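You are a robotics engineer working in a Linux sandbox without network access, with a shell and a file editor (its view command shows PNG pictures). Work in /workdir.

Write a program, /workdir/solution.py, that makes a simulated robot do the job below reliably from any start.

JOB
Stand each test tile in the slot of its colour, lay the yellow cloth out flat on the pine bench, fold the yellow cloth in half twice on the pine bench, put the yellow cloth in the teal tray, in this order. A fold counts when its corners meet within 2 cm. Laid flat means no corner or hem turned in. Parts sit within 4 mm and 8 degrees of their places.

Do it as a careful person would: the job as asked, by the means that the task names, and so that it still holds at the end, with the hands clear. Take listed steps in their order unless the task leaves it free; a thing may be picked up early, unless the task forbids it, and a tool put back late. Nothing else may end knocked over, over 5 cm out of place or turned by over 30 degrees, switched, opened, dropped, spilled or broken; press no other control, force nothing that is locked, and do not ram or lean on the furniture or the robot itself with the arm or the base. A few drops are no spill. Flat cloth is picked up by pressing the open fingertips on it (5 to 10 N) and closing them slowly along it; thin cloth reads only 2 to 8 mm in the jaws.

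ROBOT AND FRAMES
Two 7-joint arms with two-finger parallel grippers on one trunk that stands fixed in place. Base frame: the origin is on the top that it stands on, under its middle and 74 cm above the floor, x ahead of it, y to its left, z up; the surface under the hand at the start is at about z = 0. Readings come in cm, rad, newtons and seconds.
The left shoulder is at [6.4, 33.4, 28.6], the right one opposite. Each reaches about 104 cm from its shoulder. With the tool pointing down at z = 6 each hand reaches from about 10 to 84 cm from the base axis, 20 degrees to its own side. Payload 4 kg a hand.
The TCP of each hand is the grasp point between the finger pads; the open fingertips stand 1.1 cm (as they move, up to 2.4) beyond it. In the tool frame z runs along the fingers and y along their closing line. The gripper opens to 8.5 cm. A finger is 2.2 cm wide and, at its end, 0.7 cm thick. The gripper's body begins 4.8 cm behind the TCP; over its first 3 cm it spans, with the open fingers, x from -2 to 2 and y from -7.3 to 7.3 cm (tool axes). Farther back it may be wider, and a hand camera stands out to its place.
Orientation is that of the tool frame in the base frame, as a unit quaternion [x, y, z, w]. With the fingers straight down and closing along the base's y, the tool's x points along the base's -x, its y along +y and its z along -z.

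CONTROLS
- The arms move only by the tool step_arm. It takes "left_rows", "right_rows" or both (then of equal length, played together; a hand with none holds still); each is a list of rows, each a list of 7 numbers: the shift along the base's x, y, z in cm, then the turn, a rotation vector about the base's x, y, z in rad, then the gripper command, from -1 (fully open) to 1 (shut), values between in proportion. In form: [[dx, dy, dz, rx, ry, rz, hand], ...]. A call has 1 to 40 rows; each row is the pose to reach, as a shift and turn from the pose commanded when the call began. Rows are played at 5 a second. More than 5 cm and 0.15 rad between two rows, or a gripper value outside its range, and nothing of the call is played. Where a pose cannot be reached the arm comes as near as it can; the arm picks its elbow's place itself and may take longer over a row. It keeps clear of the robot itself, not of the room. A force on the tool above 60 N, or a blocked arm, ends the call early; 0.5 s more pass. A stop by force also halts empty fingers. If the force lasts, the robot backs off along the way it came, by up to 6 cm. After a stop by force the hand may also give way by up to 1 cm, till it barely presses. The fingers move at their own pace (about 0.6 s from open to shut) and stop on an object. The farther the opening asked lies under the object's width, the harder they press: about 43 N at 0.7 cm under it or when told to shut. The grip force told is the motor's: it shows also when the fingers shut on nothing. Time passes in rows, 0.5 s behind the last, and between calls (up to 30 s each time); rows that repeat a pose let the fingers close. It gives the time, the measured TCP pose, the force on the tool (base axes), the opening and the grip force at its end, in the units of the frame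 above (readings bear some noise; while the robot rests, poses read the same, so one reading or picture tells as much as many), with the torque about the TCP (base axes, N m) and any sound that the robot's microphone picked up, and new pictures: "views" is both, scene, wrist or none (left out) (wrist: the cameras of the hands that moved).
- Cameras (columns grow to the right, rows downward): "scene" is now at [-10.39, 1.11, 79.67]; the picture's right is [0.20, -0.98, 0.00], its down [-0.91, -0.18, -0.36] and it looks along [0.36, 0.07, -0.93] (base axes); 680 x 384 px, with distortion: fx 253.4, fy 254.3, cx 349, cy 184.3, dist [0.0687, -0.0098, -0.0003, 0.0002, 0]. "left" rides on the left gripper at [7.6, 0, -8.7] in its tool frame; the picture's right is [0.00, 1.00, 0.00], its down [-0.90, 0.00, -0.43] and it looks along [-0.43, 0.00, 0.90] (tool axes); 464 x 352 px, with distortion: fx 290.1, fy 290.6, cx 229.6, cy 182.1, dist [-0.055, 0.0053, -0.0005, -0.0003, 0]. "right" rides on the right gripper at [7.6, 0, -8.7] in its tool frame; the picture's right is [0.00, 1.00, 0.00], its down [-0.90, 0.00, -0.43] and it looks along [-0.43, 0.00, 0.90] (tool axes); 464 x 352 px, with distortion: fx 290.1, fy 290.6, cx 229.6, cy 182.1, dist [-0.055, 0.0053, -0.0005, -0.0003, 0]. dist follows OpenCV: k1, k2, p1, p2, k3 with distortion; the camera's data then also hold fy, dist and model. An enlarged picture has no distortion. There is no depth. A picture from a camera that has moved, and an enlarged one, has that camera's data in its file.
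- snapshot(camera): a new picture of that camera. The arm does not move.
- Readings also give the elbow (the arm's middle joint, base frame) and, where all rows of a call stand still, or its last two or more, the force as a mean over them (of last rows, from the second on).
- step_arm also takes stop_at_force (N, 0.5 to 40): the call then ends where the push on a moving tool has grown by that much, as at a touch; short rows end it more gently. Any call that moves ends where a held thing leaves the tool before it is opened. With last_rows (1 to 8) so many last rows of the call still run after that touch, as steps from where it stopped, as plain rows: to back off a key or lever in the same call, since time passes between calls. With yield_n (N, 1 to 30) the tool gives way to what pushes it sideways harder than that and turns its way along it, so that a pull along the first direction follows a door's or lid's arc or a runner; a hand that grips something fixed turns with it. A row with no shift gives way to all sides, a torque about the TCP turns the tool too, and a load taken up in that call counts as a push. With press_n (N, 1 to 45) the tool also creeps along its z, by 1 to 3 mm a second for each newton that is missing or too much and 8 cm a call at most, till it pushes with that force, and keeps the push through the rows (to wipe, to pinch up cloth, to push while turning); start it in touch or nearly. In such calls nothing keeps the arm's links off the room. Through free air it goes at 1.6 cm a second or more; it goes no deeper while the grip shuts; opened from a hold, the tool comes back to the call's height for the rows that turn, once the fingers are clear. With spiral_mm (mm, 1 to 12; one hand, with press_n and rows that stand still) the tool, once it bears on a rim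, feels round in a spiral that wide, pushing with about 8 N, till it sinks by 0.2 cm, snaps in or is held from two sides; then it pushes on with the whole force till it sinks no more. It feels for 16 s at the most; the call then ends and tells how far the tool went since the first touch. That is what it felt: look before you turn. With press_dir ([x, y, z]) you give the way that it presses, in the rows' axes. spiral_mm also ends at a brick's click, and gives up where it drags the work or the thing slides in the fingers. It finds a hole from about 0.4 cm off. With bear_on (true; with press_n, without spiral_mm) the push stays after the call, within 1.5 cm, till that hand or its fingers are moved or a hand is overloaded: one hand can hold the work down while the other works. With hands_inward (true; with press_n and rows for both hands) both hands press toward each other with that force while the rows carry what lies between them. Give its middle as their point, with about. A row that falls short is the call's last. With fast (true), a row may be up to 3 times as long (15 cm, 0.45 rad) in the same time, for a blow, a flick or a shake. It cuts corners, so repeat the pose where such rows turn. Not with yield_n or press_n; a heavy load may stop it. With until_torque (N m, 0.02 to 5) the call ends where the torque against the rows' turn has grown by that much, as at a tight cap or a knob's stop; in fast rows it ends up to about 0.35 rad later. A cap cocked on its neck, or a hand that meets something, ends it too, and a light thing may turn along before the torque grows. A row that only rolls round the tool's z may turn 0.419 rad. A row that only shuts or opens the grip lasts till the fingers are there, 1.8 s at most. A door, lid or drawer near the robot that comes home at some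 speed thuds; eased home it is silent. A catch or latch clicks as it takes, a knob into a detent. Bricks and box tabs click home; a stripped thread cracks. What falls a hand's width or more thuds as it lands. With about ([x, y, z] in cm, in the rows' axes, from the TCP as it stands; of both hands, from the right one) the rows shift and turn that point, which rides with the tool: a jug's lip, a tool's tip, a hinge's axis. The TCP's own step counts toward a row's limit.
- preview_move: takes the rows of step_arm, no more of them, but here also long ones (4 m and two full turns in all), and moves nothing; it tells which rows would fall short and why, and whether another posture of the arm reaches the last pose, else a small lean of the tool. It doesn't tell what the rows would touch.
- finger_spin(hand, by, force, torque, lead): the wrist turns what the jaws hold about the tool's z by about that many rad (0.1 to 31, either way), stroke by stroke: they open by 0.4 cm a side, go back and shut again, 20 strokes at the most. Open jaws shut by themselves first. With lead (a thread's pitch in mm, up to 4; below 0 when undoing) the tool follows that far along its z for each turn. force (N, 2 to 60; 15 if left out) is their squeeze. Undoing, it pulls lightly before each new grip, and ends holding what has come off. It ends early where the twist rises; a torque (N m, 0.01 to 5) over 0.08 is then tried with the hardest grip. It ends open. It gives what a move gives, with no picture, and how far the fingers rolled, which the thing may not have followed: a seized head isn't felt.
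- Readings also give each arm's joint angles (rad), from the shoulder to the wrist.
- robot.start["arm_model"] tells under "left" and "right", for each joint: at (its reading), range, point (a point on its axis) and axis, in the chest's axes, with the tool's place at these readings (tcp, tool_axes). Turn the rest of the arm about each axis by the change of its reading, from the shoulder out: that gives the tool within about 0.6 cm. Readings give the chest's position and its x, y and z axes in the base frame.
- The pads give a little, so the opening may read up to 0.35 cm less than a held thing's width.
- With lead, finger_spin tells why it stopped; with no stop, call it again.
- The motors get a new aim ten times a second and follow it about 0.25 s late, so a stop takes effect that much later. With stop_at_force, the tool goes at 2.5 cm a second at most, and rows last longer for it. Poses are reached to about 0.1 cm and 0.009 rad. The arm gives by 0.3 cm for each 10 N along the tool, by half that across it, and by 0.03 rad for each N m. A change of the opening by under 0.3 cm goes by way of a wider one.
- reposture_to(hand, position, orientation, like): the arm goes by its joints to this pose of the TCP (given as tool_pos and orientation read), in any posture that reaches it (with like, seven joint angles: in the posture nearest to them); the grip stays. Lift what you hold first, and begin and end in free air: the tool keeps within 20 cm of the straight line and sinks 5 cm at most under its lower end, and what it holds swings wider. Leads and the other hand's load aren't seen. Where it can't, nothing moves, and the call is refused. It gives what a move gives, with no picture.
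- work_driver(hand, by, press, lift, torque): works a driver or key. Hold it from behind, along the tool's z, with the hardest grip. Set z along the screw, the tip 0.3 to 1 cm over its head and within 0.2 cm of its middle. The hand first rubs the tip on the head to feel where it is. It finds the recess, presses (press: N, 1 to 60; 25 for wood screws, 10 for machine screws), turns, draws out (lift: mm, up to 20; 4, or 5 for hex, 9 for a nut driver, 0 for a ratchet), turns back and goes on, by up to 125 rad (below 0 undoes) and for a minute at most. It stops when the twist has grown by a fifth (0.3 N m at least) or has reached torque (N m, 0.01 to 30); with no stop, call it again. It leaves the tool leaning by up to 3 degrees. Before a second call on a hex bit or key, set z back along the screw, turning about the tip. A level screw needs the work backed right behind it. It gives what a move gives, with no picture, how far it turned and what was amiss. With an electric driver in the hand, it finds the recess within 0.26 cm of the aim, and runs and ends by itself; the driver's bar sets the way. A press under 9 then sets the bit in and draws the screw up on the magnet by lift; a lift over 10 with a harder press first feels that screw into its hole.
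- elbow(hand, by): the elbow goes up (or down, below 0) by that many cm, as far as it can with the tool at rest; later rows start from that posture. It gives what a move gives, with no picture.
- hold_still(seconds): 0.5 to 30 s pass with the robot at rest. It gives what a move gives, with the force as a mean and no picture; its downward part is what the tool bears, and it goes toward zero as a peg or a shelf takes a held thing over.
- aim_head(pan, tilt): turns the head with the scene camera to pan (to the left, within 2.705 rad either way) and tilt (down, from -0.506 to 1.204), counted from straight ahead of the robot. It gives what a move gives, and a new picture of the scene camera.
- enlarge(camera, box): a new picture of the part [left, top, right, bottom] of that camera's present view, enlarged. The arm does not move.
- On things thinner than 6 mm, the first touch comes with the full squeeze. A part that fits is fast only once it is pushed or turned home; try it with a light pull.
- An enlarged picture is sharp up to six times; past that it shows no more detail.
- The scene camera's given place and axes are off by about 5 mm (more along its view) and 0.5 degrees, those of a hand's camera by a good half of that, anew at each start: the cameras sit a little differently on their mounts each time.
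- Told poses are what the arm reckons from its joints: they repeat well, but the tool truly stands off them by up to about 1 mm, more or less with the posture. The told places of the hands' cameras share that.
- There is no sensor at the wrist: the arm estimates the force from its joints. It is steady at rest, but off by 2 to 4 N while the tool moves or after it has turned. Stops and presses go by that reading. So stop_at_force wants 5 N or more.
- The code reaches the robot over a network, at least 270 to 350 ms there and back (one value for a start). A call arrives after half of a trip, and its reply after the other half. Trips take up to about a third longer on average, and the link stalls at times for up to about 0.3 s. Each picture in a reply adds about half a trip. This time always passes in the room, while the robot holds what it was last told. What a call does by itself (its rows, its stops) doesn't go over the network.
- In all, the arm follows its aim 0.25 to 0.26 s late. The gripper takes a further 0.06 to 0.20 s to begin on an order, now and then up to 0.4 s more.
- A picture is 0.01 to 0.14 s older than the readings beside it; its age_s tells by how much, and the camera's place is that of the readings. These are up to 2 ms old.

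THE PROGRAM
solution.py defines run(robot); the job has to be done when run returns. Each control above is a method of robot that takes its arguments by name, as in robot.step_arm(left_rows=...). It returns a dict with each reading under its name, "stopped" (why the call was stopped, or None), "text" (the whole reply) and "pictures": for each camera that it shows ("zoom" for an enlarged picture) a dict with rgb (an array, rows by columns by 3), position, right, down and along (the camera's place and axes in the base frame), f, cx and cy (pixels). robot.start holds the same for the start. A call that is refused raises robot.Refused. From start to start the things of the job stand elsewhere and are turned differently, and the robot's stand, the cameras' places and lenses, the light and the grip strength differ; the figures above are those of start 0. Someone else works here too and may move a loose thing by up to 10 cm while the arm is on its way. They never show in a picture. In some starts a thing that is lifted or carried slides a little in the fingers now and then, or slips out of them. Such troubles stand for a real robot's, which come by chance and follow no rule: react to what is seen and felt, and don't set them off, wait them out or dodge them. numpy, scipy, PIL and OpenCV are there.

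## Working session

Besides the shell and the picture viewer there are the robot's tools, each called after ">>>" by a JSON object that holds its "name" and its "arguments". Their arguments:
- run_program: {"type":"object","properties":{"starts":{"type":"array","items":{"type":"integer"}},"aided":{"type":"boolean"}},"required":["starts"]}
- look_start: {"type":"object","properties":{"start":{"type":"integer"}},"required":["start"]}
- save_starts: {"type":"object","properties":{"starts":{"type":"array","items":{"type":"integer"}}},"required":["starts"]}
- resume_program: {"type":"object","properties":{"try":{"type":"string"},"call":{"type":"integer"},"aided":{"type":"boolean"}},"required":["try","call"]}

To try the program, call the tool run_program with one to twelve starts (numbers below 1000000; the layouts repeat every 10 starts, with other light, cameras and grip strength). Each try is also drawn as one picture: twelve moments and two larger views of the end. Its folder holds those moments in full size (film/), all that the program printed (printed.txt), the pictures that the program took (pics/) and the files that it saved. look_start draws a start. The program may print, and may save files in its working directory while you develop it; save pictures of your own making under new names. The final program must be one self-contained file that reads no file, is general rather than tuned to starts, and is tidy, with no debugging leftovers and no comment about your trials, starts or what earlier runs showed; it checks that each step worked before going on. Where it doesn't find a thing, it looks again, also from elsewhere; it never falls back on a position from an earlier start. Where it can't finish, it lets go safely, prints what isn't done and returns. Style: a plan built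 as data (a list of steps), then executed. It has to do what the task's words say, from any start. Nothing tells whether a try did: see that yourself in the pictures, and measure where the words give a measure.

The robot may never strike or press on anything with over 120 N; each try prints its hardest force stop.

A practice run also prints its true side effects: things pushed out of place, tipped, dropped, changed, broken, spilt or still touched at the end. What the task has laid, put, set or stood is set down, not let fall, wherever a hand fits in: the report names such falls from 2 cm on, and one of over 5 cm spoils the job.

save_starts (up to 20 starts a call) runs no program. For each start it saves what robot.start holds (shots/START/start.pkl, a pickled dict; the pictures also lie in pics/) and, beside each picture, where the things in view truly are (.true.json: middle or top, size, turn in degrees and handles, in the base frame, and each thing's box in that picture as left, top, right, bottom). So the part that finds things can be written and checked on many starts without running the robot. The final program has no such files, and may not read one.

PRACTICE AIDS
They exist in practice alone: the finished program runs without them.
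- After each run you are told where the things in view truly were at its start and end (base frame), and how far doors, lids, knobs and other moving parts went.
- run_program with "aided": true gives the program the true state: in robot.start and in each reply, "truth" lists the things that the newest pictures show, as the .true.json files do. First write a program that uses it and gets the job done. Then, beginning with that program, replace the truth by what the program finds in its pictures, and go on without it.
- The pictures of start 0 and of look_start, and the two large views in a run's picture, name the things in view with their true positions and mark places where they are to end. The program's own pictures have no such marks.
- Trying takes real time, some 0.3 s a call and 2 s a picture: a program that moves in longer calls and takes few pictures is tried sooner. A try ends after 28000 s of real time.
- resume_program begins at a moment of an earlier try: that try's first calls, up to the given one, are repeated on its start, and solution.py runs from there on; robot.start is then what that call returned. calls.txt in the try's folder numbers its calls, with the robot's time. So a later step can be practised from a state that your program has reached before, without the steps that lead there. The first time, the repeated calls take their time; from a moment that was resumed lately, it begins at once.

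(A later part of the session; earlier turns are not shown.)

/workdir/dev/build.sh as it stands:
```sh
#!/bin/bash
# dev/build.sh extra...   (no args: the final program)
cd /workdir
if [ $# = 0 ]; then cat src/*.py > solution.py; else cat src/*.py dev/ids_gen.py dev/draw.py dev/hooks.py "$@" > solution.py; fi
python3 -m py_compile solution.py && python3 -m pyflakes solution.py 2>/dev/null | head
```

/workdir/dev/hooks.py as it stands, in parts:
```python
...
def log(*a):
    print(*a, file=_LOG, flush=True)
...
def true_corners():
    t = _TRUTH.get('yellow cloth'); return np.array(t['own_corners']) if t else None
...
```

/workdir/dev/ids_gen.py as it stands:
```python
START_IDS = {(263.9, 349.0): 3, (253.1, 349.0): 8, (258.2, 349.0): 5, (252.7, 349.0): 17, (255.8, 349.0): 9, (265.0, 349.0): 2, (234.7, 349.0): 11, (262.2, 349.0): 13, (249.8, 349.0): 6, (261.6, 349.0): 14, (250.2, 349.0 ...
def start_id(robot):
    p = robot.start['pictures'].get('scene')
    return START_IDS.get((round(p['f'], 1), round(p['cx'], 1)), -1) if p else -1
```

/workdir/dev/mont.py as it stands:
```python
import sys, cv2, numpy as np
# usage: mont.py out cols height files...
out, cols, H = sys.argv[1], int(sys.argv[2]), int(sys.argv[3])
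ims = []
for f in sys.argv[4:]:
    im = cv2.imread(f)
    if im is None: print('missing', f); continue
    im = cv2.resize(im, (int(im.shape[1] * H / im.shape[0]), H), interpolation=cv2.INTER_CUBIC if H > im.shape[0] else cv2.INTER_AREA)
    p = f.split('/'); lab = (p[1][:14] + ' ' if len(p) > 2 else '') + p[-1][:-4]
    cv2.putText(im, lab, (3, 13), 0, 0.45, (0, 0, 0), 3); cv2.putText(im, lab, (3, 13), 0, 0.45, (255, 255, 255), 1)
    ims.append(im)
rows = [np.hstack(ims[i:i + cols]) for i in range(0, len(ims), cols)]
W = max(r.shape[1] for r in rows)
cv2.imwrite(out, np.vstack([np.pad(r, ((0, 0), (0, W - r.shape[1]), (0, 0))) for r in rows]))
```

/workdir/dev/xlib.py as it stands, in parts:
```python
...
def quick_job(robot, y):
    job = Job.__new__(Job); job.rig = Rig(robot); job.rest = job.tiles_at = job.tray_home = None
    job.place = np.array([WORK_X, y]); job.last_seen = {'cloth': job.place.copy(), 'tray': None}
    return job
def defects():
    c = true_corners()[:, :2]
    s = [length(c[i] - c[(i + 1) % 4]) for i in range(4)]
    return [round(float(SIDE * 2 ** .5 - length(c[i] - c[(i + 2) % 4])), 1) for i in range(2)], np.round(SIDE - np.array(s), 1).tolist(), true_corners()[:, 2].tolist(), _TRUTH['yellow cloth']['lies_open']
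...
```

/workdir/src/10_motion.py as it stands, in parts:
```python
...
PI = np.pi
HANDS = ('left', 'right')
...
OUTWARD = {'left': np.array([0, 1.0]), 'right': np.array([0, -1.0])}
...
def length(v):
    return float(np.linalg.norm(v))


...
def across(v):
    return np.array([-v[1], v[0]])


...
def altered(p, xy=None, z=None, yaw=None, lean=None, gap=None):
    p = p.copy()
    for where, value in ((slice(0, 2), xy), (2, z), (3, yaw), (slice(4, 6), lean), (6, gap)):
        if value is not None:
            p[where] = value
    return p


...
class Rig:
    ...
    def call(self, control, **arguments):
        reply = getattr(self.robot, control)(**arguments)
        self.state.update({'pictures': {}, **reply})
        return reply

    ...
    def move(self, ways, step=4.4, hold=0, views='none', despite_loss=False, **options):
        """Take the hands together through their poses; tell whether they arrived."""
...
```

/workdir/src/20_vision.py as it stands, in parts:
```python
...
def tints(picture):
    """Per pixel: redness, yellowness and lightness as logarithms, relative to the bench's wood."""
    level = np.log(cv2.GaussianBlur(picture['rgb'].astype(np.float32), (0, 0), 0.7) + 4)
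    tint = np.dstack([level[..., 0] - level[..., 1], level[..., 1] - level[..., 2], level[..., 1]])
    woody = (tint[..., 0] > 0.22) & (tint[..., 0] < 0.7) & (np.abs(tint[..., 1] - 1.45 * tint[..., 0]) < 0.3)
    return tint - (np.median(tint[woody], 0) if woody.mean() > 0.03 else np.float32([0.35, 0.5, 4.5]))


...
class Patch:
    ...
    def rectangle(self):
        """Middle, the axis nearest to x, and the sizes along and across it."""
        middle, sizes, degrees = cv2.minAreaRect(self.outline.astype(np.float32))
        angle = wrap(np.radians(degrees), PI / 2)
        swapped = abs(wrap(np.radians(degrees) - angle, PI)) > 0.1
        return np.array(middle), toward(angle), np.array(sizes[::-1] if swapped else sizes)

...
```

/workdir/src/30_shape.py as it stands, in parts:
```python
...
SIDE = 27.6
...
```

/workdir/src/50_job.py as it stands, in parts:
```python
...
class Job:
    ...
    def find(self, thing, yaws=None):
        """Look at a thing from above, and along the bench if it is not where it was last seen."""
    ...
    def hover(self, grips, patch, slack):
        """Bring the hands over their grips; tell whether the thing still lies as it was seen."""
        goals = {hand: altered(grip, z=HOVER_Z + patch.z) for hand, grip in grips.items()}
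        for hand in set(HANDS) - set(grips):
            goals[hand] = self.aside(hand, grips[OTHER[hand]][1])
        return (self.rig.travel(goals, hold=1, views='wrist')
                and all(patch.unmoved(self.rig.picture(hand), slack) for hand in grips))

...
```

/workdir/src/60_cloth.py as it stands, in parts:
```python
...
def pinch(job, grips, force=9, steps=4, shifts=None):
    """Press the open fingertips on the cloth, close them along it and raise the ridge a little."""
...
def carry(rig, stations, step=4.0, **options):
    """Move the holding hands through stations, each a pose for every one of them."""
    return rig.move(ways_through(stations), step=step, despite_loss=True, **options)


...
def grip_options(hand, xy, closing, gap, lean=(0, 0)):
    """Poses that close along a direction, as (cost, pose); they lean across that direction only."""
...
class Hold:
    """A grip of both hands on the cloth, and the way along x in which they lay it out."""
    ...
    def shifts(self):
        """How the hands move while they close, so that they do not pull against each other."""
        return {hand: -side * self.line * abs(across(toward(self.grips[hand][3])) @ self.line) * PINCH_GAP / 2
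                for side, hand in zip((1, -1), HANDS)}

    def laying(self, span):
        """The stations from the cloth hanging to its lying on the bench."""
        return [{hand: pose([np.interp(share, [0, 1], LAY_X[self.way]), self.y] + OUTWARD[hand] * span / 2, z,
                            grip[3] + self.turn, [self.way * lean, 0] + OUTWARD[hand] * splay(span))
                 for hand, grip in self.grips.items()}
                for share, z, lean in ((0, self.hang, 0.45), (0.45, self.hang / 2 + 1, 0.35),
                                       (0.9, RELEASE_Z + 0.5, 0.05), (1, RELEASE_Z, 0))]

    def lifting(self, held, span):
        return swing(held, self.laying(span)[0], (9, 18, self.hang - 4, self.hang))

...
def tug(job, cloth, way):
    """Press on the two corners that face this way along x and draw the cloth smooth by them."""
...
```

```bash
cd /workdir; cat dev/x1.py dev/xlib.py dev/x2.py dev/hooks.py dev/rounds.py
```

```text
_ph = plan_hold
def plan_hold(job, cloth, doubtful):
    t0 = _time.process_time(); h = _ph(job, cloth, doubtful)
    log('   > hold', h and ('way', h.way, 'taut', bool(h.taut), 'span %.0f turn %.1f' % (h.span, h.turn), 'along', [round(abs(across(toward(p[3])) @ h.line), 1) for p in h.grips.values()]), '(%.1fs)' % (_time.process_time() - t0)); return h
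def run(robot):
    global FOLD2_GAP, FOLD2_FORCE, FOLD2_STEPS, FOLD2_INSET, LENGTHWISE, TUG_ORDER, STOW
    n = start_id(robot) % 12
    FOLD2_GAP, FOLD2_FORCE, FOLD2_STEPS, FOLD2_INSET = [(7, 10, 6, 2.4), (5, 14, 5, 2.4), (7, 16, 6, 2.4)][n % 3]
    LENGTHWISE, TUG_ORDER, STOW = (1.5, -1.0)[n % 2], (1, -1)[n // 2 % 2], (0, 1, 0, 2)[n // 3]
    log('variant', n, FOLD2_GAP, FOLD2_FORCE, LENGTHWISE, TUG_ORDER, STOW)
    job = Job(robot)
    try:
        find_rest(job)
        for colour in TILE_COLOURS if n in TILE_STARTS else (): place_tile(job, colour)
    except Exception as e:
        log(_tb.format_exc()); print('tiles:', repr(e)); job.let_go(['right'])
    try:
        clear_tray(job); make_room(job); log('place', job.place)
        try: spread_cloth(job)
        except Trouble:
            if job.find('cloth').area < 0.88 * SIDE ** 2: raise
        print('flat', job.k, job.rig.state['t'], cloth_text())
        globals()['has_shape'] = lambda *a: True
        fold(job, first_crease, WHOLE, STRIP); print('fold1', cloth_text())
        fold(job, second_crease, STRIP, PACKET); print('fold2', FOLD2_GAP, FOLD2_FORCE, cloth_text())
        return_tray(job)
        try: stow(job)
        finally: print('stow', STOW, cloth_text())
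    except Exception as e:
        log(_tb.format_exc()); print('cloth:', repr(e))
MAXTRY, TILE_STARTS = 11, (5,)
MAXTRY, LENGTHWISE, TUG_ORDER, STOW = 11, 1.5, 1, 0
def quick_job(robot, y):
    job = Job.__new__(Job); job.rig = Rig(robot); job.rest = job.tiles_at = job.tray_home = None
    job.place = np.array([WORK_X, y]); job.last_seen = {'cloth': job.place.copy(), 'tray': None}
    return job
def defects():
    c = true_corners()[:, :2]
    s = [length(c[i] - c[(i + 1) % 4]) for i in range(4)]
    return [round(float(SIDE * 2 ** .5 - length(c[i] - c[(i + 2) % 4])), 1) for i in range(2)], np.round(SIDE - np.array(s), 1).tolist(), true_corners()[:, 2].tolist(), _TRUTH['yellow cloth']['lies_open']
def up(job, hands, z=HOVER_Z):
    job.rig.move({h: altered(job.rig.aim[h], z=z) for h in hands}, views='wrist')
def rub(job, strokes, force, speed=0.6):
    """strokes: hand -> (start pose, end pose)"""
    rig = job.rig
    rig.travel({h: altered(a, z=5) for h, (a, b) in strokes.items()})
    rig.move({h: altered(a, z=0.6 - tip_shortfall(a[6]) + length(a[4:6])) for h, (a, b) in strokes.items()}, step=2.5)
    n = int(max(max(length(b[:2] - a[:2]), abs(b[6] - a[6])) for a, b in strokes.values()) / speed) + 3
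    shares = np.r_[np.zeros(5), np.linspace(0, 1, n), 1]
    rig.play({h: [altered(a + s * (b - a), z=rig.aim[h][2]) for s in shares] for h, (a, b) in strokes.items()}, press_n=force, press_dir=[0, 0, -1])
    up(job, list(strokes))
def bear(job, hand, p, force):
    rig = job.rig
    rig.travel({hand: altered(p, z=5)}); rig.move({hand: altered(p, z=0.6 + length(p[4:6]))}, step=2.5)
    rig.play({hand: [rig.aim[hand]] * 6}, press_n=force, press_dir=[0, 0, -1], bear_on=True)
def hem_hold(job, side, way, lengthwise, deep, shallow=1.8):
    """hold the hem that faces side (+-x) and lay toward way"""
    cloth = job.find('cloth'); middle, axis, sizes = cloth.rectangle(); grips = {}
    for s, hand in zip((1, -1), HANDS):
        a, b = (shallow, deep) if lengthwise else (deep, shallow)
        xy = middle + side * axis * (sizes[0] / 2 - a) + s * across(axis) * (sizes[1] / 2 - b)
        grips[hand] = min(grip_options(hand, xy, across(axis) if lengthwise else axis, PINCH_GAP), key=lambda o: o[0] + 0.2 * abs(o[1][3] - PI + s * 0.3))[1]
    hold = Hold(job, cloth, grips, True); hold.way = way
    job.hover(grips, cloth, 1.2); ok = pinch(job, grips, shifts=hold.shifts())
    if ok: lay_by_hold(job.rig, hold)
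    return ok
def set_down(rig, way, gap, inward, widen, drag=3.0):
    """press the held ridges on the bench and part the fingertips along the cloth"""
    rig.move({h: altered(rig.aim[h], xy=rig.aim[h][:2] + way * 2.0 - OUTWARD[h] * inward, z=0.7 + length(rig.aim[h][4:6])) for h in HANDS}, step=1.0, despite_loss=True)
    now = {h: rig.aim[h] for h in HANDS}
    steps = [(0, 0)] * 4 + [(s, 0) for s in np.linspace(0, 1, 7)[1:]] + [(1, s) for s in np.linspace(0, 1, 5)]
    rig.play({h: [altered(p, xy=p[:2] + OUTWARD[h] * (inward + widen) * s + way * drag * t, gap=gap * s) for s, t in steps] for h, p in now.items()}, press_n=8, press_dir=[0, 0, -1])
    rig.move({h: altered(rig.aim[h], z=HOVER_Z) for h in HANDS})
def hem_hold2(job, side, kind, a, b, gap, ironed, inward=1.5):
    """a: inside the held hem, b: inside the side hem"""
    rig = job.rig; cloth = job.find('cloth'); middle, axis, sizes = cloth.rectangle(); grips = {}
    for s, hand in zip((1, -1), HANDS):
        xy = middle + side * axis * (sizes[0] / 2 - a) + s * across(axis) * (sizes[1] / 2 - b)
        closing = across(axis) if kind == 'L' else across(unit(side * axis + s * across(axis)))
        grips[hand] = min(grip_options(hand, xy, closing, gap), key=lambda o: o[0] + 0.2 * abs(o[1][3] - PI + s * 0.3))[1]
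    hold = Hold(job, cloth, grips, True); hold.way = side; hold.hang = SIDE
    job.hover(grips, cloth, 1.2); shifts = hold.shifts(); shifts = {h: v * gap / PINCH_GAP for h, v in shifts.items()}
    if not pinch(job, grips, shifts=shifts): print('no pinch'); return
    held = {hand: rig.aim[hand] for hand in HANDS}; span = length(held['left'][:2] - held['right'][:2])
    carry(rig, hold.lifting(held, span)); st = hold.laying(span)
    if ironed: st = st[:-1]
    carry(rig, st, step=2.6); gaps = [rig.gap(h) for h in HANDS]
    if ironed: set_down(rig, np.array([side, 0]), gap, inward, length(shifts['left']), 1.5)
    else: release(rig, HANDS, np.array([side, 0]))
    job.last_seen['cloth'] = job.place + [4 * side - 3, 0]
    cloth = job.find('cloth'); print(kind, a, b, gap, ironed, gaps, defects())
    tug(job, cloth, -side); cloth = job.find('cloth'); print('   tug', defects())
    return cloth
def run(robot):
    job = quick_job(robot, -12); rig = job.rig
    hem_hold2(job, 1, 'L', 1.8, 4.6, 5.0, True)
    hem_hold2(job, -1, 'D', 3.0, 3.0, 4.0, True, 0.0)
# ---- dev hooks
import json as _json, traceback as _tb, time as _time
_LOG = open('log.txt', 'w')
def log(*a):
    print(*a, file=_LOG, flush=True)
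_TRUTH = {}
def true_corners():
    t = _TRUTH.get('yellow cloth'); return np.array(t['own_corners']) if t else None
def cloth_text():
    t = _TRUTH.get('yellow cloth')
    if not t: return ''
    c = np.array(t['own_corners']); d = lambda i, j: np.linalg.norm(c[i] - c[j])
    return 'open %.2f sides %s diag %.1f %.1f z %s' % (t['lies_open'], [round(float(d(i, (i + 1) % 4)), 1) for i in range(4)], d(0, 2), d(1, 3), c[:, 2].tolist())
_call = Rig.call
def _logged(self, control, **k):
    r = _call(self, control, **k); self.n = getattr(self, 'n', 0) + 1
    if control == 'preview_move':
        log('   > preview', self.n, r['text'][:330].replace('\n', ' | ')); return r
    for t in r.get('truth') or []:
        old = _TRUTH.get(t['name']); _TRUTH[t['name']] = t
        if old and 'centre' in t and t['name'] != 'yellow cloth' and (length(np.subtract(t['centre'], old['centre'])) > 0.15 or t.get('tilt') != old.get('tilt')):
            log('      moved', t['name'], old['centre'], '->', t['centre'], t.get('yaw'), t.get('tilt'))
    who = [f.name for f in _tb.extract_stack() if f.name not in ('_logged', 'play', 'move', 'travel', 'wrapper', '<module>', '<lambda>')][-2:]
    c = true_corners()
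    log('#%d %.1f' % (self.n, self.state['t']), '/'.join(who), *['%s%s g%.2f F%.0f' % (h[0], (self.measured(h)[:6].round(2)).tolist(), self.gap(h), self.state[h + '_wrist_force'][2]) for h in HANDS if h + '_rows' in k],
        c.tolist() if c is not None and who[-1] in ('pinch', 'carry', 'release', 'stow', 'look', 'tug') else '', 'STOP ' + r['stopped'][:200] if r.get('stopped') else '')
    if 'short' in (r.get('text') or '') or 'spiral_mm' in k: log('      TEXT', [l for l in r['text'].split('\n') if 'short' in l], [np.round(self.state[h + '_elbow']).tolist() for h in HANDS])
    return r
Rig.call = _logged
_find = Job.find
def _found(self, thing, yaws=None):
    p = _find(self, thing, yaws); r = p.rectangle()
    if thing == 'cloth':
        self.k = getattr(self, 'k', 0) + 1
        cv2.imwrite('c%02d.png' % self.k, draw_patch(p.picture, p, true=true_corners(), half=22))
        log('== cloth', self.k, 't', self.rig.state['t'], r[0].round(1), r[2].round(1), 'misfit', np.round(misfit(p), 1), cloth_text())
    else: log('== tray', r[0].round(2), round(np.degrees(heading(r[1])), 1), r[2].round(1), _TRUTH.get('teal tray', {}).get('centre'), _TRUTH.get('teal tray', {}).get('yaw'))
    return p
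Job.find = _found
def _spy(name, show):
    f = globals()[name]
    def wrapper(*a, **k):
        t0 = _time.process_time(); r = f(*a, **k); log('   >', name, show(r, *a), '(%.1fs)' % (_time.process_time() - t0)); return r
    globals()[name] = wrapper
_spy('tile_in', lambda t, p, c, *a: (c, t and (t.middle.round(2).tolist(), round(float(np.degrees(t.angle % PI)), 1), t.top), [_TRUTH.get(c + ' test tile', {}).get(k) for k in ('centre', 'yaw', 'tilt')]))
_spy('rest_in', lambda r, *a: (r and (r[0].middle.round(2).tolist(), round(float(np.degrees(r[0].angle)), 1), len(r[1])), [_TRUTH.get('curing rest', {}).get(k) for k in ('centre', 'yaw')]))
_spy('camera_error', lambda r, *a: r if r is None else r.round(4).tolist())
_spy('rest_unmoved', lambda r, *a: r)
_un = Patch.unmoved
def _unm(self, p, slack):
    r = _un(self, p, slack)
    if not r: log('   > MOVED?', self.colour)
    return r
Patch.unmoved = _unm
import re,sys,numpy as np
for f in sys.argv[1:]:
  print('##',f,[l.strip() for l in open(f+'/log.txt') if l.startswith('variant')])
  out=[];corners=None;seen=False
  for l in open(f+'/log.txt'):
    m=re.search(r'(\[\[.*\]\])',l)
    if l.startswith('== cloth'):
        m=re.search(r'cloth (\d+) t (\S+).*misfit (\[.*?\])(?: open (\S+))?',l)
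        if out: print(' ',' '.join(out),'=> c%s %s %s'%(m.group(1),m.group(4),m.group(3)))
        out=[];seen=False
    elif '> hold' in l:
        h=re.search(r"'way', (\S+), 'taut', (\w+), 'span (\d+) turn (\S+)'.*?\((\d\.\d)\).*?\((\d\.\d)\)",l)
        out.append('H(w%s %s s%s t%s a%s/%s)'%(h.group(1),h.group(2)[0],h.group(3),h.group(4),h.group(5),h.group(6)) if h else 'H-')
    elif '> preview' in l and 'short' in l: out.append('x')
    elif 'MOVED' in l: out.append('MOVED')
    elif l.startswith('#'):
        w=l.split()[2].split('/')[-1]
        hs=re.findall(r'([lr])\[(.*?)\] g(\S+) F(\S+)',l)
        if w=='look' and m: corners=np.array(eval(m.group(1)))
        if w=='tug' and 'tug' not in out: out.append('tug')
        if w=='pinch' and not seen:
            seen=True
            for h,p,g,F in hs:
                p=np.array(eval(p)); d=np.linalg.norm(corners[:,:2]-p[:2],axis=1) if corners is not None else np.zeros(4); o=np.argsort(d)
                out.append('%s@'%h+'/'.join('c%d:%.0f'%(i,d[i]) for i in o[:2] if d[i]<6 or i==o[0]))
        elif w in('pinch','carry'):
            s=','.join(g[1:] if g[0]=='0' else g for h,p,g,F in hs)
            if len(hs)==2 and w=='carry' and 'STOP' in l and 'force' in l: s+='~%.0f'%np.linalg.norm(np.subtract(eval(hs[0][1])[:2],eval(hs[1][1])[:2]))
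            elif 'STOP' in l: s+='!'+('lost' if 'left the tool' in l else 'F' if 'force' in l else 'blk')
            if w=='pinch' and out and out[-1].startswith('p'): out.pop()
            if not(out and out[-1]==w[0]+s): out.append(w[0]+s)
        elif 'STOP' in l and w!='lower_tile': out.append('STOP:'+w)
```

```bash
cd /workdir
cat >> dev/xlib.py <<'E'
_SHOTS = []
def shot(job, name, hands=HANDS):
    row = []
    for h in hands:
        im = job.rig.call('snapshot', camera=h)['pictures'][h]['rgb'][110:330, 100:364].copy()
        cv2.putText(im, h[0] + ' ' + name, (3, 14), 0, 0.5, (255, 255, 255), 1); row.append(im)
    _SHOTS.append(np.vstack(row)); n = 6
    rows = [np.hstack((_SHOTS[i:i + n] + [_SHOTS[0] * 0] * n)[:n]) for i in range(0, len(_SHOTS), n)]
    cv2.imwrite('shots.png', np.vstack(rows)[..., ::-1]); log('SHOT', name, true_corners().tolist())
def hem_grips(job, cloth, side, a=1.65, b=2.85, gap=4.0):
    middle, axis, sizes = cloth.rectangle(); grips = {}
    for s, hand in zip((1, -1), HANDS):
        xy = middle + side * axis * (sizes[0] / 2 - a) + s * across(axis) * (sizes[1] / 2 - b)
        grips[hand] = min(grip_options(hand, xy, across(axis), gap), key=lambda o: o[0] + 0.5 * abs(o[1][3] - PI))[1]
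    hold = Hold(job, cloth, grips, True); hold.way = side; hold.hang = SIDE
    return hold
E
cat > dev/x2.py <<'E'
def run(robot):
    job = quick_job(robot, -12); rig = job.rig
    for side in (1, -1):
        cloth = job.find('cloth'); hold = hem_grips(job, cloth, side); way = np.array([side, 0])
        job.hover(hold.grips, cloth, 1.2); shifts = hold.shifts()
        print(pinch(job, hold.grips, shifts=shifts)); shot(job, 'pinched')
        held = {hand: rig.aim[hand] for hand in HANDS}; span = length(held['left'][:2] - held['right'][:2])
        carry(rig, hold.lifting(held, span)); shot(job, 'hang')
        carry(rig, hold.laying(span), step=2.6); shot(job, 'laid')
        rig.move({h: altered(rig.aim[h], xy=rig.aim[h][:2] + way * 1.0, z=0.4 + length(rig.aim[h][4:6])) for h in HANDS}, step=1.0, despite_loss=True); shot(job, 'low')
        rig.move({h: altered(rig.aim[h], xy=rig.aim[h][:2] + OUTWARD[h] * 2.7, gap=5.5) for h in HANDS}, step=0.7, hold=2); shot(job, 'open')
        rig.move({h: altered(rig.aim[h], z=4) for h in HANDS}); shot(job, 'up')
        job.last_seen['cloth'] = job.place + [4 * side - 3, 0]
        cloth = job.find('cloth'); print(side, defects())
        tug(job, cloth, side); cloth = job.find('cloth'); print('   tug', defects())
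E
dev/build.sh dev/xlib.py dev/x2.py
```

```text
(no output)
```

>>> {"name": "resume_program", "arguments": {"try": "019_start0", "call": 52, "aided": true}}

```text
start 0: the program ran to its end; ended at 269 s after 57 calls; force stops 0; side effects: none; picture: runs/027_start0/film.png
truly, at the start (base frame, cm): curing rest middle [38.8, -63.7, 2.3], turned 99.0 degrees; green test tile middle [38.0, -77.0, 3.9], turned 99.0 degrees; red test tile middle [49.1, -75.3, 3.9], turned 99.0 degrees; cream test tile middle [32.5, -77.9, 3.9], turned 99.0 degrees; blue test tile middle [43.6, -76.2, 3.9], turned 99.0 degrees; yellow cloth middle [23.9, -14.1, 1.7], its own corners [[25.1, -12.3, 1.4], [36.3, -14.5, 0.9], [19.9, -20.1, 0.1], [12.4, -9.5, 0.1]], 28% lying open; pine bench top [17.0, -24.2, 0.0], turned -90.0 degrees; linen tray top [46.9, -17.4, 0.4], turned 89.0 degrees; curing leaflet middle [3.8, -61.2, 13.3], turned 95.0 degrees; teal tray middle [46.9, -17.4, 1.3], turned 89.0 degrees; curing board middle [39.7, -69.7, 0.5], turned 99.0 degrees; blue work shorts middle [40.1, 16.9, 3.4], its own corners (two of the hem, then the upper outer ends) [[44.7, 15.9, 0.1], [43.8, 28.8, 0.1], [33.4, 28.7, 0.6], [30.8, 13.9, 0.2]], the middle of its top edge [38.1, 24.5, 0.1], 18% lying open
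truly, at the end (base frame, cm): curing rest middle [38.8, -63.7, 2.3], turned 99.0 degrees; green test tile middle [38.0, -77.0, 3.9], turned 99.0 degrees; red test tile middle [49.1, -75.3, 3.9], turned 99.0 degrees; cream test tile middle [32.5, -77.9, 3.9], turned 99.0 degrees; blue test tile middle [43.6, -76.2, 3.9], turned 99.0 degrees; yellow cloth middle [29.9, -12.0, 0.1], its own corners [[42.8, 2.7, 0.1], [44.5, -24.4, 0.1], [17.2, -26.3, 0.2], [15.4, 0.9, 0.1]], 100% lying open; pine bench top [17.0, -24.2, 0.0], turned -90.0 degrees; linen tray top [46.8, -43.4, 0.4], turned 89.0 degrees; blue work shorts middle [40.1, 16.9, 3.4], its own corners (two of the hem, then the upper outer ends) [[44.7, 15.9, 0.1], [43.8, 28.8, 0.1], [33.4, 28.7, 0.6], [30.8, 13.9, 0.2]], the middle of its top edge [38.1, 24.5, 0.1], 18% lying open; folded blue shorts middle [33.9, 59.5, 2.4], turned 91.0 degrees
True
1 ([0.8, 2.9], [2.0, 2.6, 0.0, 0.4], [0.1, 0.1, 0.5, 0.1], 0.94)
   tug ([0.1, 0.2], [-0.1, 0.2, 0.3, -0.0], [0.1, 0.1, 0.5, 0.1], 0.99)
True
-1 ([1.6, 2.8], [0.0, 1.3, 3.0, 1.8], [0.1, 0.1, 0.3, 0.1], 0.94)
   tug ([0.3, 0.5], [0.4, 0.2, 0.3, 0.1], [0.1, 0.1, 0.2, 0.1], 1.0)
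```

View /workdir/runs/027_start0/shots.png

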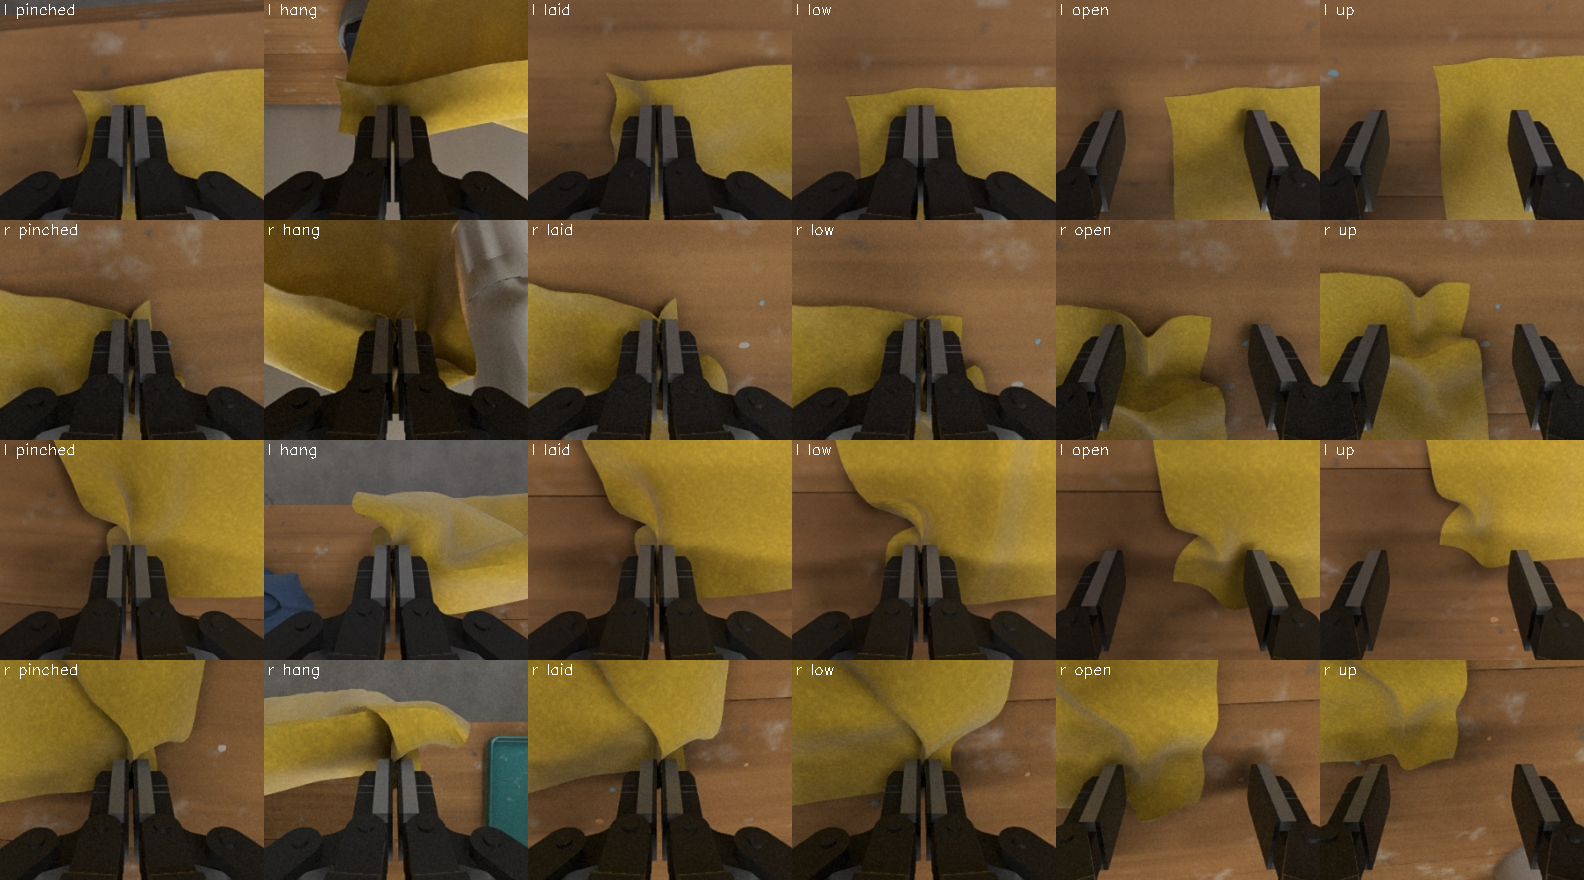

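```bash
cd /workdir
for s in 3 11; do echo "## $s"; grep -n -E "tray" runs/019_start$s/log.txt | cut -c1-210 | tail -16; done; echo "## 7"; grep -E "STOP|TEXT" runs/019_start7/log.txt | cut -c1-330 | head -8; echo "## 6"; grep -n -B2 -E "MOVED" runs/019_start6/log.txt | cut -c1-200 | tail -8
```

```text
## 3
160:#108 342.5 slide_tray/let_go r[47.0, -51.41, 10.09, 3.12, -0.0, -0.0] g3.43 F-1  
162:== tray [ 47.17 -42.25] -1.3 [18.7 18.9] [47.2, -42.2, 1.3] 89.0
163:#110 349.2 slide_tray/hover l[43.07, -19.5, 21.97, 3.77, -0.0, -0.0] g3.96 F1 r[46.93, -51.46, 10.46, 3.12, -0.0, -0.0] g3.43 F1  
164:#111 350.8 return_tray/slide_tray r[46.99, -51.49, 6.76, 3.12, -0.0, -0.0] g3.43 F0  
166:#112 352.4 slide_tray/let_go r[47.02, -51.55, 10.05, 3.12, -0.01, 0.0] g3.43 F0  
168:== tray [ 47.22 -42.26] -1.1 [18.7 18.8] [47.2, -42.2, 1.3] 89.0
169:#114 359.3 slide_tray/hover l[42.98, -19.54, 22.0, 3.77, -0.0, 0.0] g3.96 F0 r[47.04, -51.52, 10.44, 3.12, 0.0, -0.0] g3.43 F2  
170:#115 360.8 return_tray/slide_tray r[47.08, -51.57, 6.9, 3.12, 0.0, -0.0] g3.43 F1  
172:#116 362.4 slide_tray/let_go r[47.06, -51.57, 10.03, 3.12, -0.0, 0.0] g3.43 F-1  
174:== tray [ 47.19 -42.12] -0.1 [18.8 19. ] [47.2, -42.2, 1.3] 89.0
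177:    return_tray(job)
179:  File "solution.py", line 787, in return_tray
180:    slide_tray(job, job.find('tray'), job.tray_home)
182:  File "solution.py", line 765, in slide_tray
183:    raise Trouble('the tray does not slide')
184:<run_path>.Trouble: the tray does not slide
## 11
82:#43 151.8 slide_tray/let_go r[47.4, -59.81, 10.03, 3.2, 0.0, -0.0] g2.48 F-5  
84:== tray [ 46.68 -50.33] 3.4 [18.8 18.8] [46.6, -50.5, 1.3] 93.0
85:#45 157.6 slide_tray/hover l[43.0, -24.2, 21.98, 1.2, -0.06, 0.1] g4.03 F-0 r[45.2, -57.03, 23.87, 3.18, -0.09, -0.0] g4.90 F-3  
87:#46 159.9 slide_tray/let_go r[45.16, -57.08, 23.87, 3.18, -0.09, -0.0] g3.35 F-4  
89:== tray [ 46.64 -50.31] 3.6 [18.8 18.8] [46.6, -50.5, 1.3] 93.0
90:#48 167.7 slide_tray/hover l[42.98, -26.27, 21.99, 1.2, -0.09, 0.14] g4.03 F-1 r[45.88, -57.89, 21.42, 3.2, -0.05, -0.0] g4.18 F-4  
92:#49 169.9 slide_tray/let_go r[45.88, -57.89, 21.43, 3.2, -0.05, -0.0] g3.46 F-5  
94:== tray [ 46.69 -50.35] 3.5 [18.8 18.8] [46.6, -50.5, 1.3] 93.0
95:#51 175.3 slide_tray/hover l[43.05, -26.25, 22.0, 1.2, -0.09, 0.14] g4.03 F0 r[45.97, -57.93, 21.29, 3.19, -0.05, -0.0] g4.18 F-3  
97:#52 177.5 slide_tray/let_go r[45.96, -57.94, 21.27, 3.19, -0.05, 0.0] g3.35 F-4  
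99:== tray [ 46.63 -50.36] 3.4 [18.8 18.8] [46.6, -50.5, 1.3] 93.0
102:    clear_tray(job); make_room(job); log('place', job.place)
105:    slide_tray(job, tray, np.array([home[0], parked]))
107:  File "solution.py", line 765, in slide_tray
108:    raise Trouble('the tray does not slide')
109:<run_path>.Trouble: the tray does not slide
## 7
#29 93.9 lay_by_hold/carry l[17.99, -1.65, 32.17, 1.2, 0.45, 0.01] g0.20 F-1 r[18.05, -25.95, 32.16, 3.57, 0.45, -0.01] g0.32 F1 [[17.3, -14.6, 15.7], [18.5, -23.0, 31.7], [11.9, -15.8, 25.6], [16.9, 0.0, 32.0]] STOP stopped in row 13 (right hand): the force on the tool changed by as much as was asked; the commanded pose now lie
#77 222.4 lay_by_hold/carry l[18.01, -4.34, 32.04, 1.37, 0.45, 0.01] g0.24 F0 r[17.92, -23.23, 32.13, 3.16, 0.45, -0.01] g0.20 F1 [[18.1, -5.4, 25.0], [20.3, -24.1, 32.2], [12.8, -24.2, 19.2], [18.1, -4.6, 22.8]] STOP stopped in row 8 (right hand): the force on the tool changed by as much as was asked; the commanded pose now lie
#91 266.8 spread_cloth/hover l[37.14, 7.5, 19.76, 2.27, 0.0, -0.01] g4.04 F-0 r[23.5, -12.07, 30.19, 2.35, -0.21, 0.21] g5.88 F2  STOP stopped in row 8 (right hand): the arm was blocked (forearm on something outside); the commanded pose is now the measured one
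#103 300.5 spread_cloth/hover l[38.75, -1.43, 18.84, 1.5, 0.0, -0.0] g4.04 F-1 r[22.4, -16.8, 26.03, 2.07, -0.15, 0.31] g5.00 F1  STOP stopped in row 8 (right hand): the arm was blocked; the commanded pose is now the measured one
## 6
--
163-== cloth 17 t 346.9 [40.7 -9.7] [28.2 13.6] misfit [1.1 1. ] open 0.50 sides [1.4, 26.4, 0.2, 27.5] diag 27.7 26.2 z [0.4, 0.8, 0.1, 0.1]
164-#109 350.7 fold/hover l[43.97, -5.78, 8.21, 4.02, 0.23, 0.27] g7.01 F3 r[37.82, -13.13, 8.27, 0.89, -0.0, 0.01] g7.08 F-3  
165:   > MOVED? yellow
--
169-== cloth 18 t 354.7 [40.7 -9.7] [28.2 13.7] misfit [1.1 1. ] open 0.50 sides [1.4, 26.4, 0.2, 27.5] diag 27.7 26.2 z [0.4, 0.8, 0.1, 0.1]
170-#111 358.4 fold/hover l[43.91, -5.75, 8.14, 4.02, 0.22, 0.26] g7.03 F2 r[37.89, -13.06, 8.16, 0.88, -0.0, 0.0] g7.03 F-3  
171:   > MOVED? yellow
```

```bash
cd /workdir; sed -n '165p;171p' runs/019_start3/log.txt | cut -c1-420; sed -n '86p;91p' runs/019_start11/log.txt | cut -c1-420; sed -n 76,81p runs/019_start11/log.txt | cut -c1-200;  grep -A1 -E "^#(91|103) " runs/019_start7/log.txt | cut -c1-500 | grep TEXT; grep -E "^#(90|102) " runs/019_start7/log.txt | cut -c1-200; ls runs/019_start6/pics | tail -8; grep -c MOVED runs/019_start*/log.txt
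```

```text
      TEXT ['right hand out of reach, approached as far as the arm can: row 2 (row 2: the arm would meet the other arm; short by 1.0 cm and 0.0 rad)'] [[21.0, 3.0, 54.0], [35.0, -29.0, 59.0]]
      TEXT ['right hand out of reach, approached as far as the arm can: row 2 (row 2: the arm would meet the other arm; short by 1.2 cm and 0.0 rad)'] [[21.0, 3.0, 54.0], [35.0, -29.0, 59.0]]
      TEXT ['left hand out of reach, approached as far as the arm can: row 6 (row 6: the arm would meet the other arm; short by 0.8 cm and 0.017 rad)'] [[23.0, 5.0, 55.0], [32.0, -28.0, 62.0]]
      TEXT ['right hand out of reach, approached as far as the arm can: row 7 (row 7: the arm would meet the other arm; short by 1.1 cm and 0.017 rad)'] [[31.0, 8.0, 52.0], [33.0, -29.0, 61.0]]
#40 145.0 make_room/slide_tray r[47.4, -40.06, 0.97, 3.2, -0.0, 0.0] g3.46 F-4  
      moved teal tray [46.8, -30.9, 1.3] -> [46.6, -30.7, 1.3] 93.0 0
#41 146.4 make_room/slide_tray r[47.41, -39.97, 1.0, 3.2, -0.0, 0.0] g0.29 F-4  
      moved teal tray [46.6, -30.7, 1.3] -> [46.6, -50.5, 1.3] 93.0 0
#42 149.5 make_room/slide_tray r[47.38, -59.83, 1.02, 3.2, 0.0, -0.0] g0.29 F-4  
      TEXT ['right hand out of reach, approached as far as the arm can: row 10 (row 10: joint 1 at its end (1 is at the shoulder); short by 1.0 cm and 0.0 rad)'] [[21.0, 14.0, 63.0], [47.0, -29.0, 36.
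145_left.json
145_left.png
145_right.json
145_right.png
146_left.json
146_left.png
146_right.json
146_right.png
runs/019_start0/log.txt:0
runs/019_start1/log.txt:2
runs/019_start10/log.txt:2
runs/019_start11/log.txt:1
runs/019_start2/log.txt:2
runs/019_start3/log.txt:0
runs/019_start4/log.txt:0
runs/019_start5/log.txt:1
runs/019_start6/log.txt:5
runs/019_start7/log.txt:0
runs/019_start8/log.txt:1
runs/019_start9/log.txt:1
```

```bash
cd /workdir; grep -E "^#(8[5-9]|9[0-3]) " runs/019_start7/log.txt | cut -c1-150; grep -E "^ *(9[01]|10[23])\b" runs/019_start7/calls.txt | cut -c1-300; ls runs/019_start7 runs/019_start7/film | head -40 | tr '\n' ' '; python3 dev/mont.py tmp/m.png 2 352 runs/019_start6/pics/146_left.png runs/019_start6/pics/146_right.png
```

```text
#85 246.7 spread_cloth/lay_by_point l[43.03, 33.1, 21.98, 1.54, -0.0, 0.0] g4.04 F-2  
#86 250.7 lay_by_point/carry r[25.08, 9.24, 38.01, 3.3, 0.18, -0.45] g0.20 F0 [[30.7, 17.1, 8.0], [32.9, 8.7, 18.6], [22.8, 8.5, 38.7], [18.4, 10.4, 1
#87 255.8 lay_by_point/carry r[24.96, -29.88, 2.46, 3.31, 0.25, 0.05] g0.20 F2 [[33.3, -3.0, 0.4], [30.1, -17.7, 0.1], [22.8, -30.2, 3.7], [19.7, -13.
#88 258.2 lay_by_point/release r[25.0, -32.36, 7.51, 3.31, 0.24, 0.05] g4.48 F1 [[33.3, -3.0, 0.4], [30.1, -17.7, 0.1], [22.9, -32.4, 1.2], [19.6, -13
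#89 263.7 find/look l[43.02, 18.34, 22.02, 1.54, 0.01, 0.01] g4.04 F-1 r[25.71, -9.53, 41.09, 2.36, -0.21, 0.21] g8.53 F1 [[33.3, -3.0, 0.4], [30.1, -
#91 266.8 spread_cloth/hover l[37.14, 7.5, 19.76, 2.27, 0.0, -0.01] g4.04 F-0 r[23.5, -12.07, 30.19, 2.35, -0.21, 0.21] g5.88 F2  STOP stopped in row 
#92 270.1 find/look l[43.09, 15.93, 21.99, 2.27, -0.0, -0.0] g4.04 F2 r[25.74, -11.94, 41.19, 2.36, -0.21, 0.21] g8.48 F0 [[33.3, -3.0, 0.4], [30.1, -
#93 273.3 spread_cloth/hover l[42.98, 27.98, 22.03, 2.27, -0.0, 0.0] g4.04 F1 r[30.26, -3.93, 8.17, 2.44, 0.0, 0.0] g4.00 F3  
90 264.4 s preview_move
91 266.8 s step_arm
102 298.1 s preview_move
103 300.5 s step_arm
runs/019_start7: c01.png c02.png c03.png c04.png c05.png c06.png c07.png c08.png c09.png c10.png c11.png c12.png c13.png c14.png calls.txt film film.png log.txt pics printed.txt solution.py  runs/019_start7/film: 00_0s.png 01_25s.png 02_50s.png 03_69s.png 04_87s.png 05_109s.png 06_132s.png 07_162s.png 08_196s.png 09_236s.png 10_279s.png 11_330s.png 
```

View /workdir/tmp/m.png

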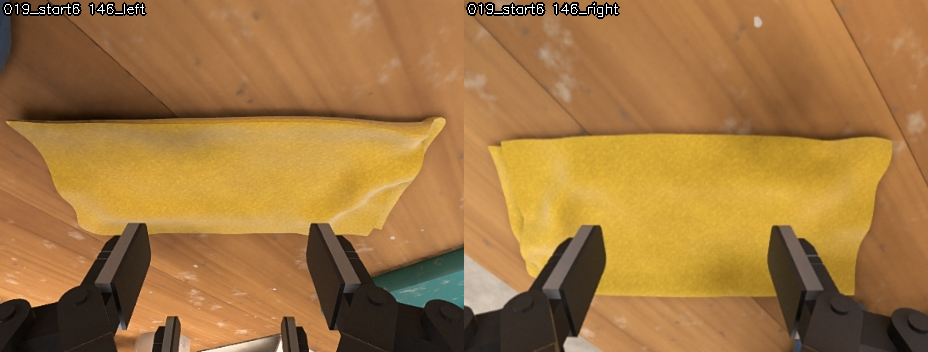

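View /workdir/runs/019_start7/film.png

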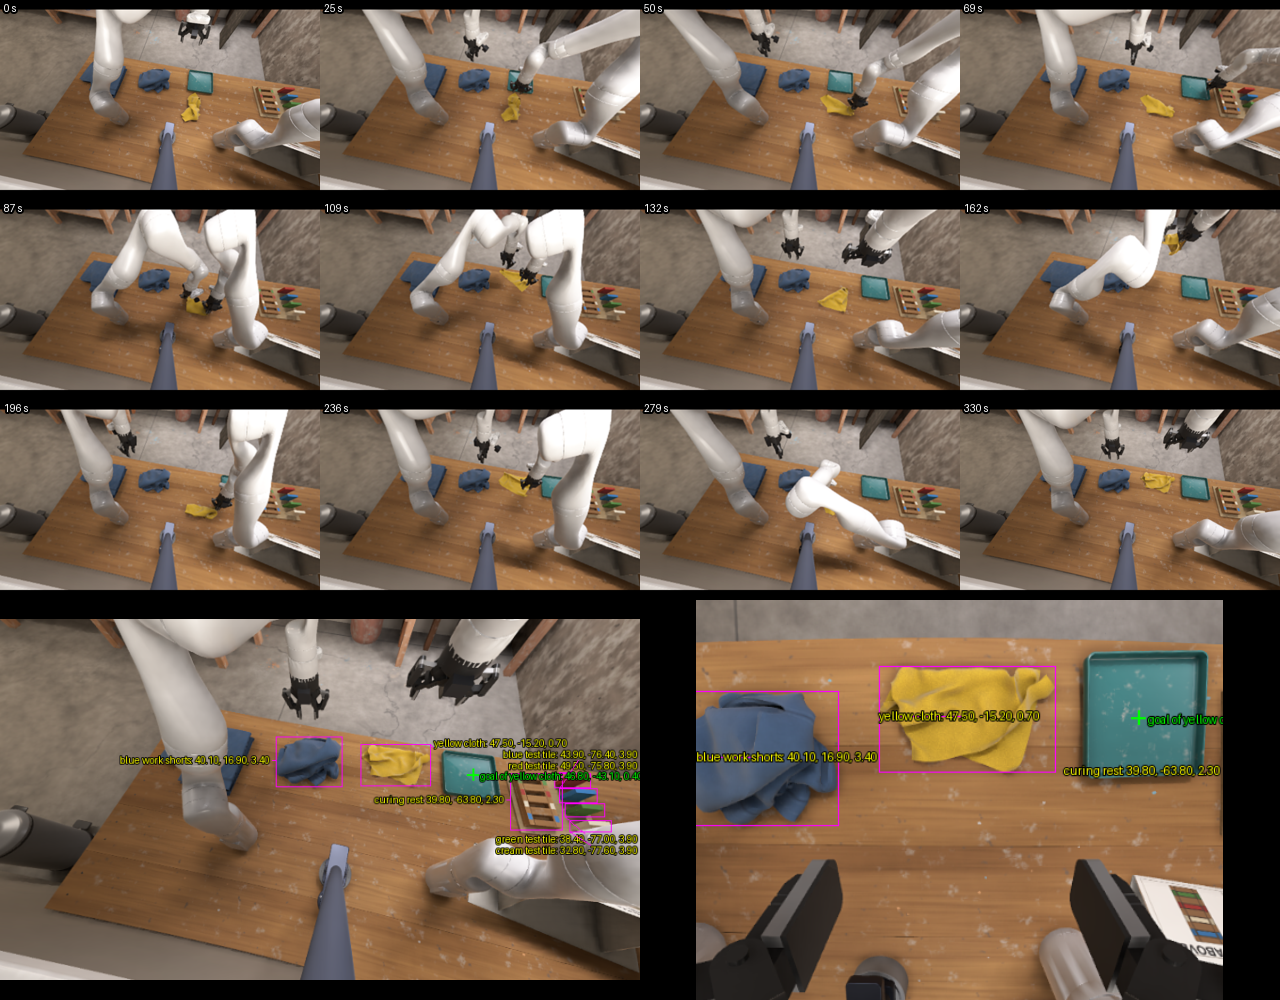

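```bash
cd /workdir; cat dev/vis.py | head -8; cat > tmp/a.py <<'E'
import sys; sys.path.insert(0,'.')
exec(''.join(open('src/'+f).read() for f in ['10_motion.py','20_vision.py']))
from PIL import Image
import glob
out=[]
for f in ['runs/019_start6/pics/146_left.png','runs/019_start6/pics/146_right.png']:
    t=tints({'rgb':np.array(Image.open(f).convert('RGB'))})
    for (x,y) in [(230,130),(230,180),(230,225),(60,130),(400,140),(230,260),(100,60),(350,40),(100,100)]:
        r,ye,l=t[y-2:y+3,x-2:x+3].mean((0,1)); print(f[-9:-4],(x,y),'%.2f %.2f %.2f  idx %.2f'%(r,ye,l,ye-1.45*r))
E
python3 tmp/a.py; python3 - <<'E'
import pickle
s=pickle.load(open('/workdir/shots/7/start.pkl','rb'))
print([k for k in s]); print(s['arm_model']['right'])
E
```

```text
import numpy as np, cv2, pickle, json
def loadpic(path):
    p = json.load(open(path[:-4] + '.json')); p['rgb'] = cv2.imread(path)[..., ::-1].copy(); return p
def project(p, X):
    d = np.asarray(X, float) - p['position']
    z = d @ np.array(p['along']); x = d @ np.array(p['right']) / z; y = d @ np.array(p['down']) / z
    k1, k2, p1, p2, k3 = p.get('dist', [0] * 5); r2 = x * x + y * y; k = 1 + r2 * (k1 + r2 * (k2 + r2 * k3))
    x, y = x * k + 2 * p1 * x * y + p2 * (r2 + 2 * x * x), y * k + p1 * (r2 + 2 * y * y) + 2 * p2 * x * y
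_left (230, 130) -0.15 0.07 0.28  idx 0.28
_left (230, 180) -0.12 0.34 0.35  idx 0.52
_left (230, 225) -0.13 0.14 0.37  idx 0.33
_left (60, 130) -0.11 0.19 0.12  idx 0.35
_left (400, 140) -0.15 0.01 0.34  idx 0.24
_left (230, 260) 0.03 0.05 0.01  idx 0.01
_left (100, 60) 0.04 0.02 -0.37  idx -0.04
_left (350, 40) -0.02 -0.01 0.11  idx 0.02
_left (100, 100) 0.05 0.03 -0.69  idx -0.04
right (230, 130) 0.02 0.05 -0.20  idx 0.01
right (230, 180) -0.12 0.58 0.32  idx 0.75
right (230, 225) -0.13 0.53 0.36  idx 0.71
right (60, 130) -0.01 -0.02 -0.03  idx -0.00
right (400, 140) -0.10 0.46 0.25  idx 0.61
right (230, 260) -0.13 0.54 0.31  idx 0.73
right (100, 60) -0.06 -0.12 0.04  idx -0.04
right (350, 40) 0.01 0.05 0.07  idx 0.04
right (100, 100) -0.09 -0.16 0.11  idx -0.03
['stopped', 'text', 't', 'left_tool_pos', 'left_orientation', 'left_wrist_force', 'left_ft_torque', 'left_finger_gap', 'left_grasp_force', 'left_joint angles', 'left_elbow', 'right_tool_pos', 'right_orientation', 'right_wrist_force', 'right_ft_torque', 'right_finger_gap', 'right_grasp_force', 'right_joint angles', 'right_elbow', 'chest position', 'chest axes', 'head pan, tilt', 'pictures', 'arm_model']
{'at': [-0.83305, 0.09861, 0.47229, 1.69663, -0.04573, 1.3563, -1.83085], 'range': [[-3.05433, 3.05433], [-2.19911, 2.19911], [-3.05433, 3.05433], [0.03491, 2.53073], [-3.05433, 3.05433], [-2.04204, 2.04204], [-3.05433, 3.05433]], 'point': [[6.0, -33.0, -12.83], [5.6, -33.36, 0.0], [6.52, -35.32, 20.94], [8.53, -36.69, 41.85], [14.34, -56.22, 37.4], [16.99, -66.22, 35.15], [17.01, -66.24, 18.41]], 'axis': [[0.0, 0.0, 1.0], [0.74, 0.6726, 0.0], [-0.0663, 0.0729, -0.9951], [0.9635, 0.2639, -0.0448], [-0.249, 0.945, 0.212], [0.967, 0.2548, -0.0001], [-0.0001, 0.0009, 1.0]], 'slides': [False, False, False, False, False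, False, False], 'tcp': [17.01, -66.25, 4.2], 'tool_axes': [[-1.0, 0.0024, -0.0001], [0.0024, 1.0, -0.0009], [0.0001, -0.0009, -1.0]]}
```

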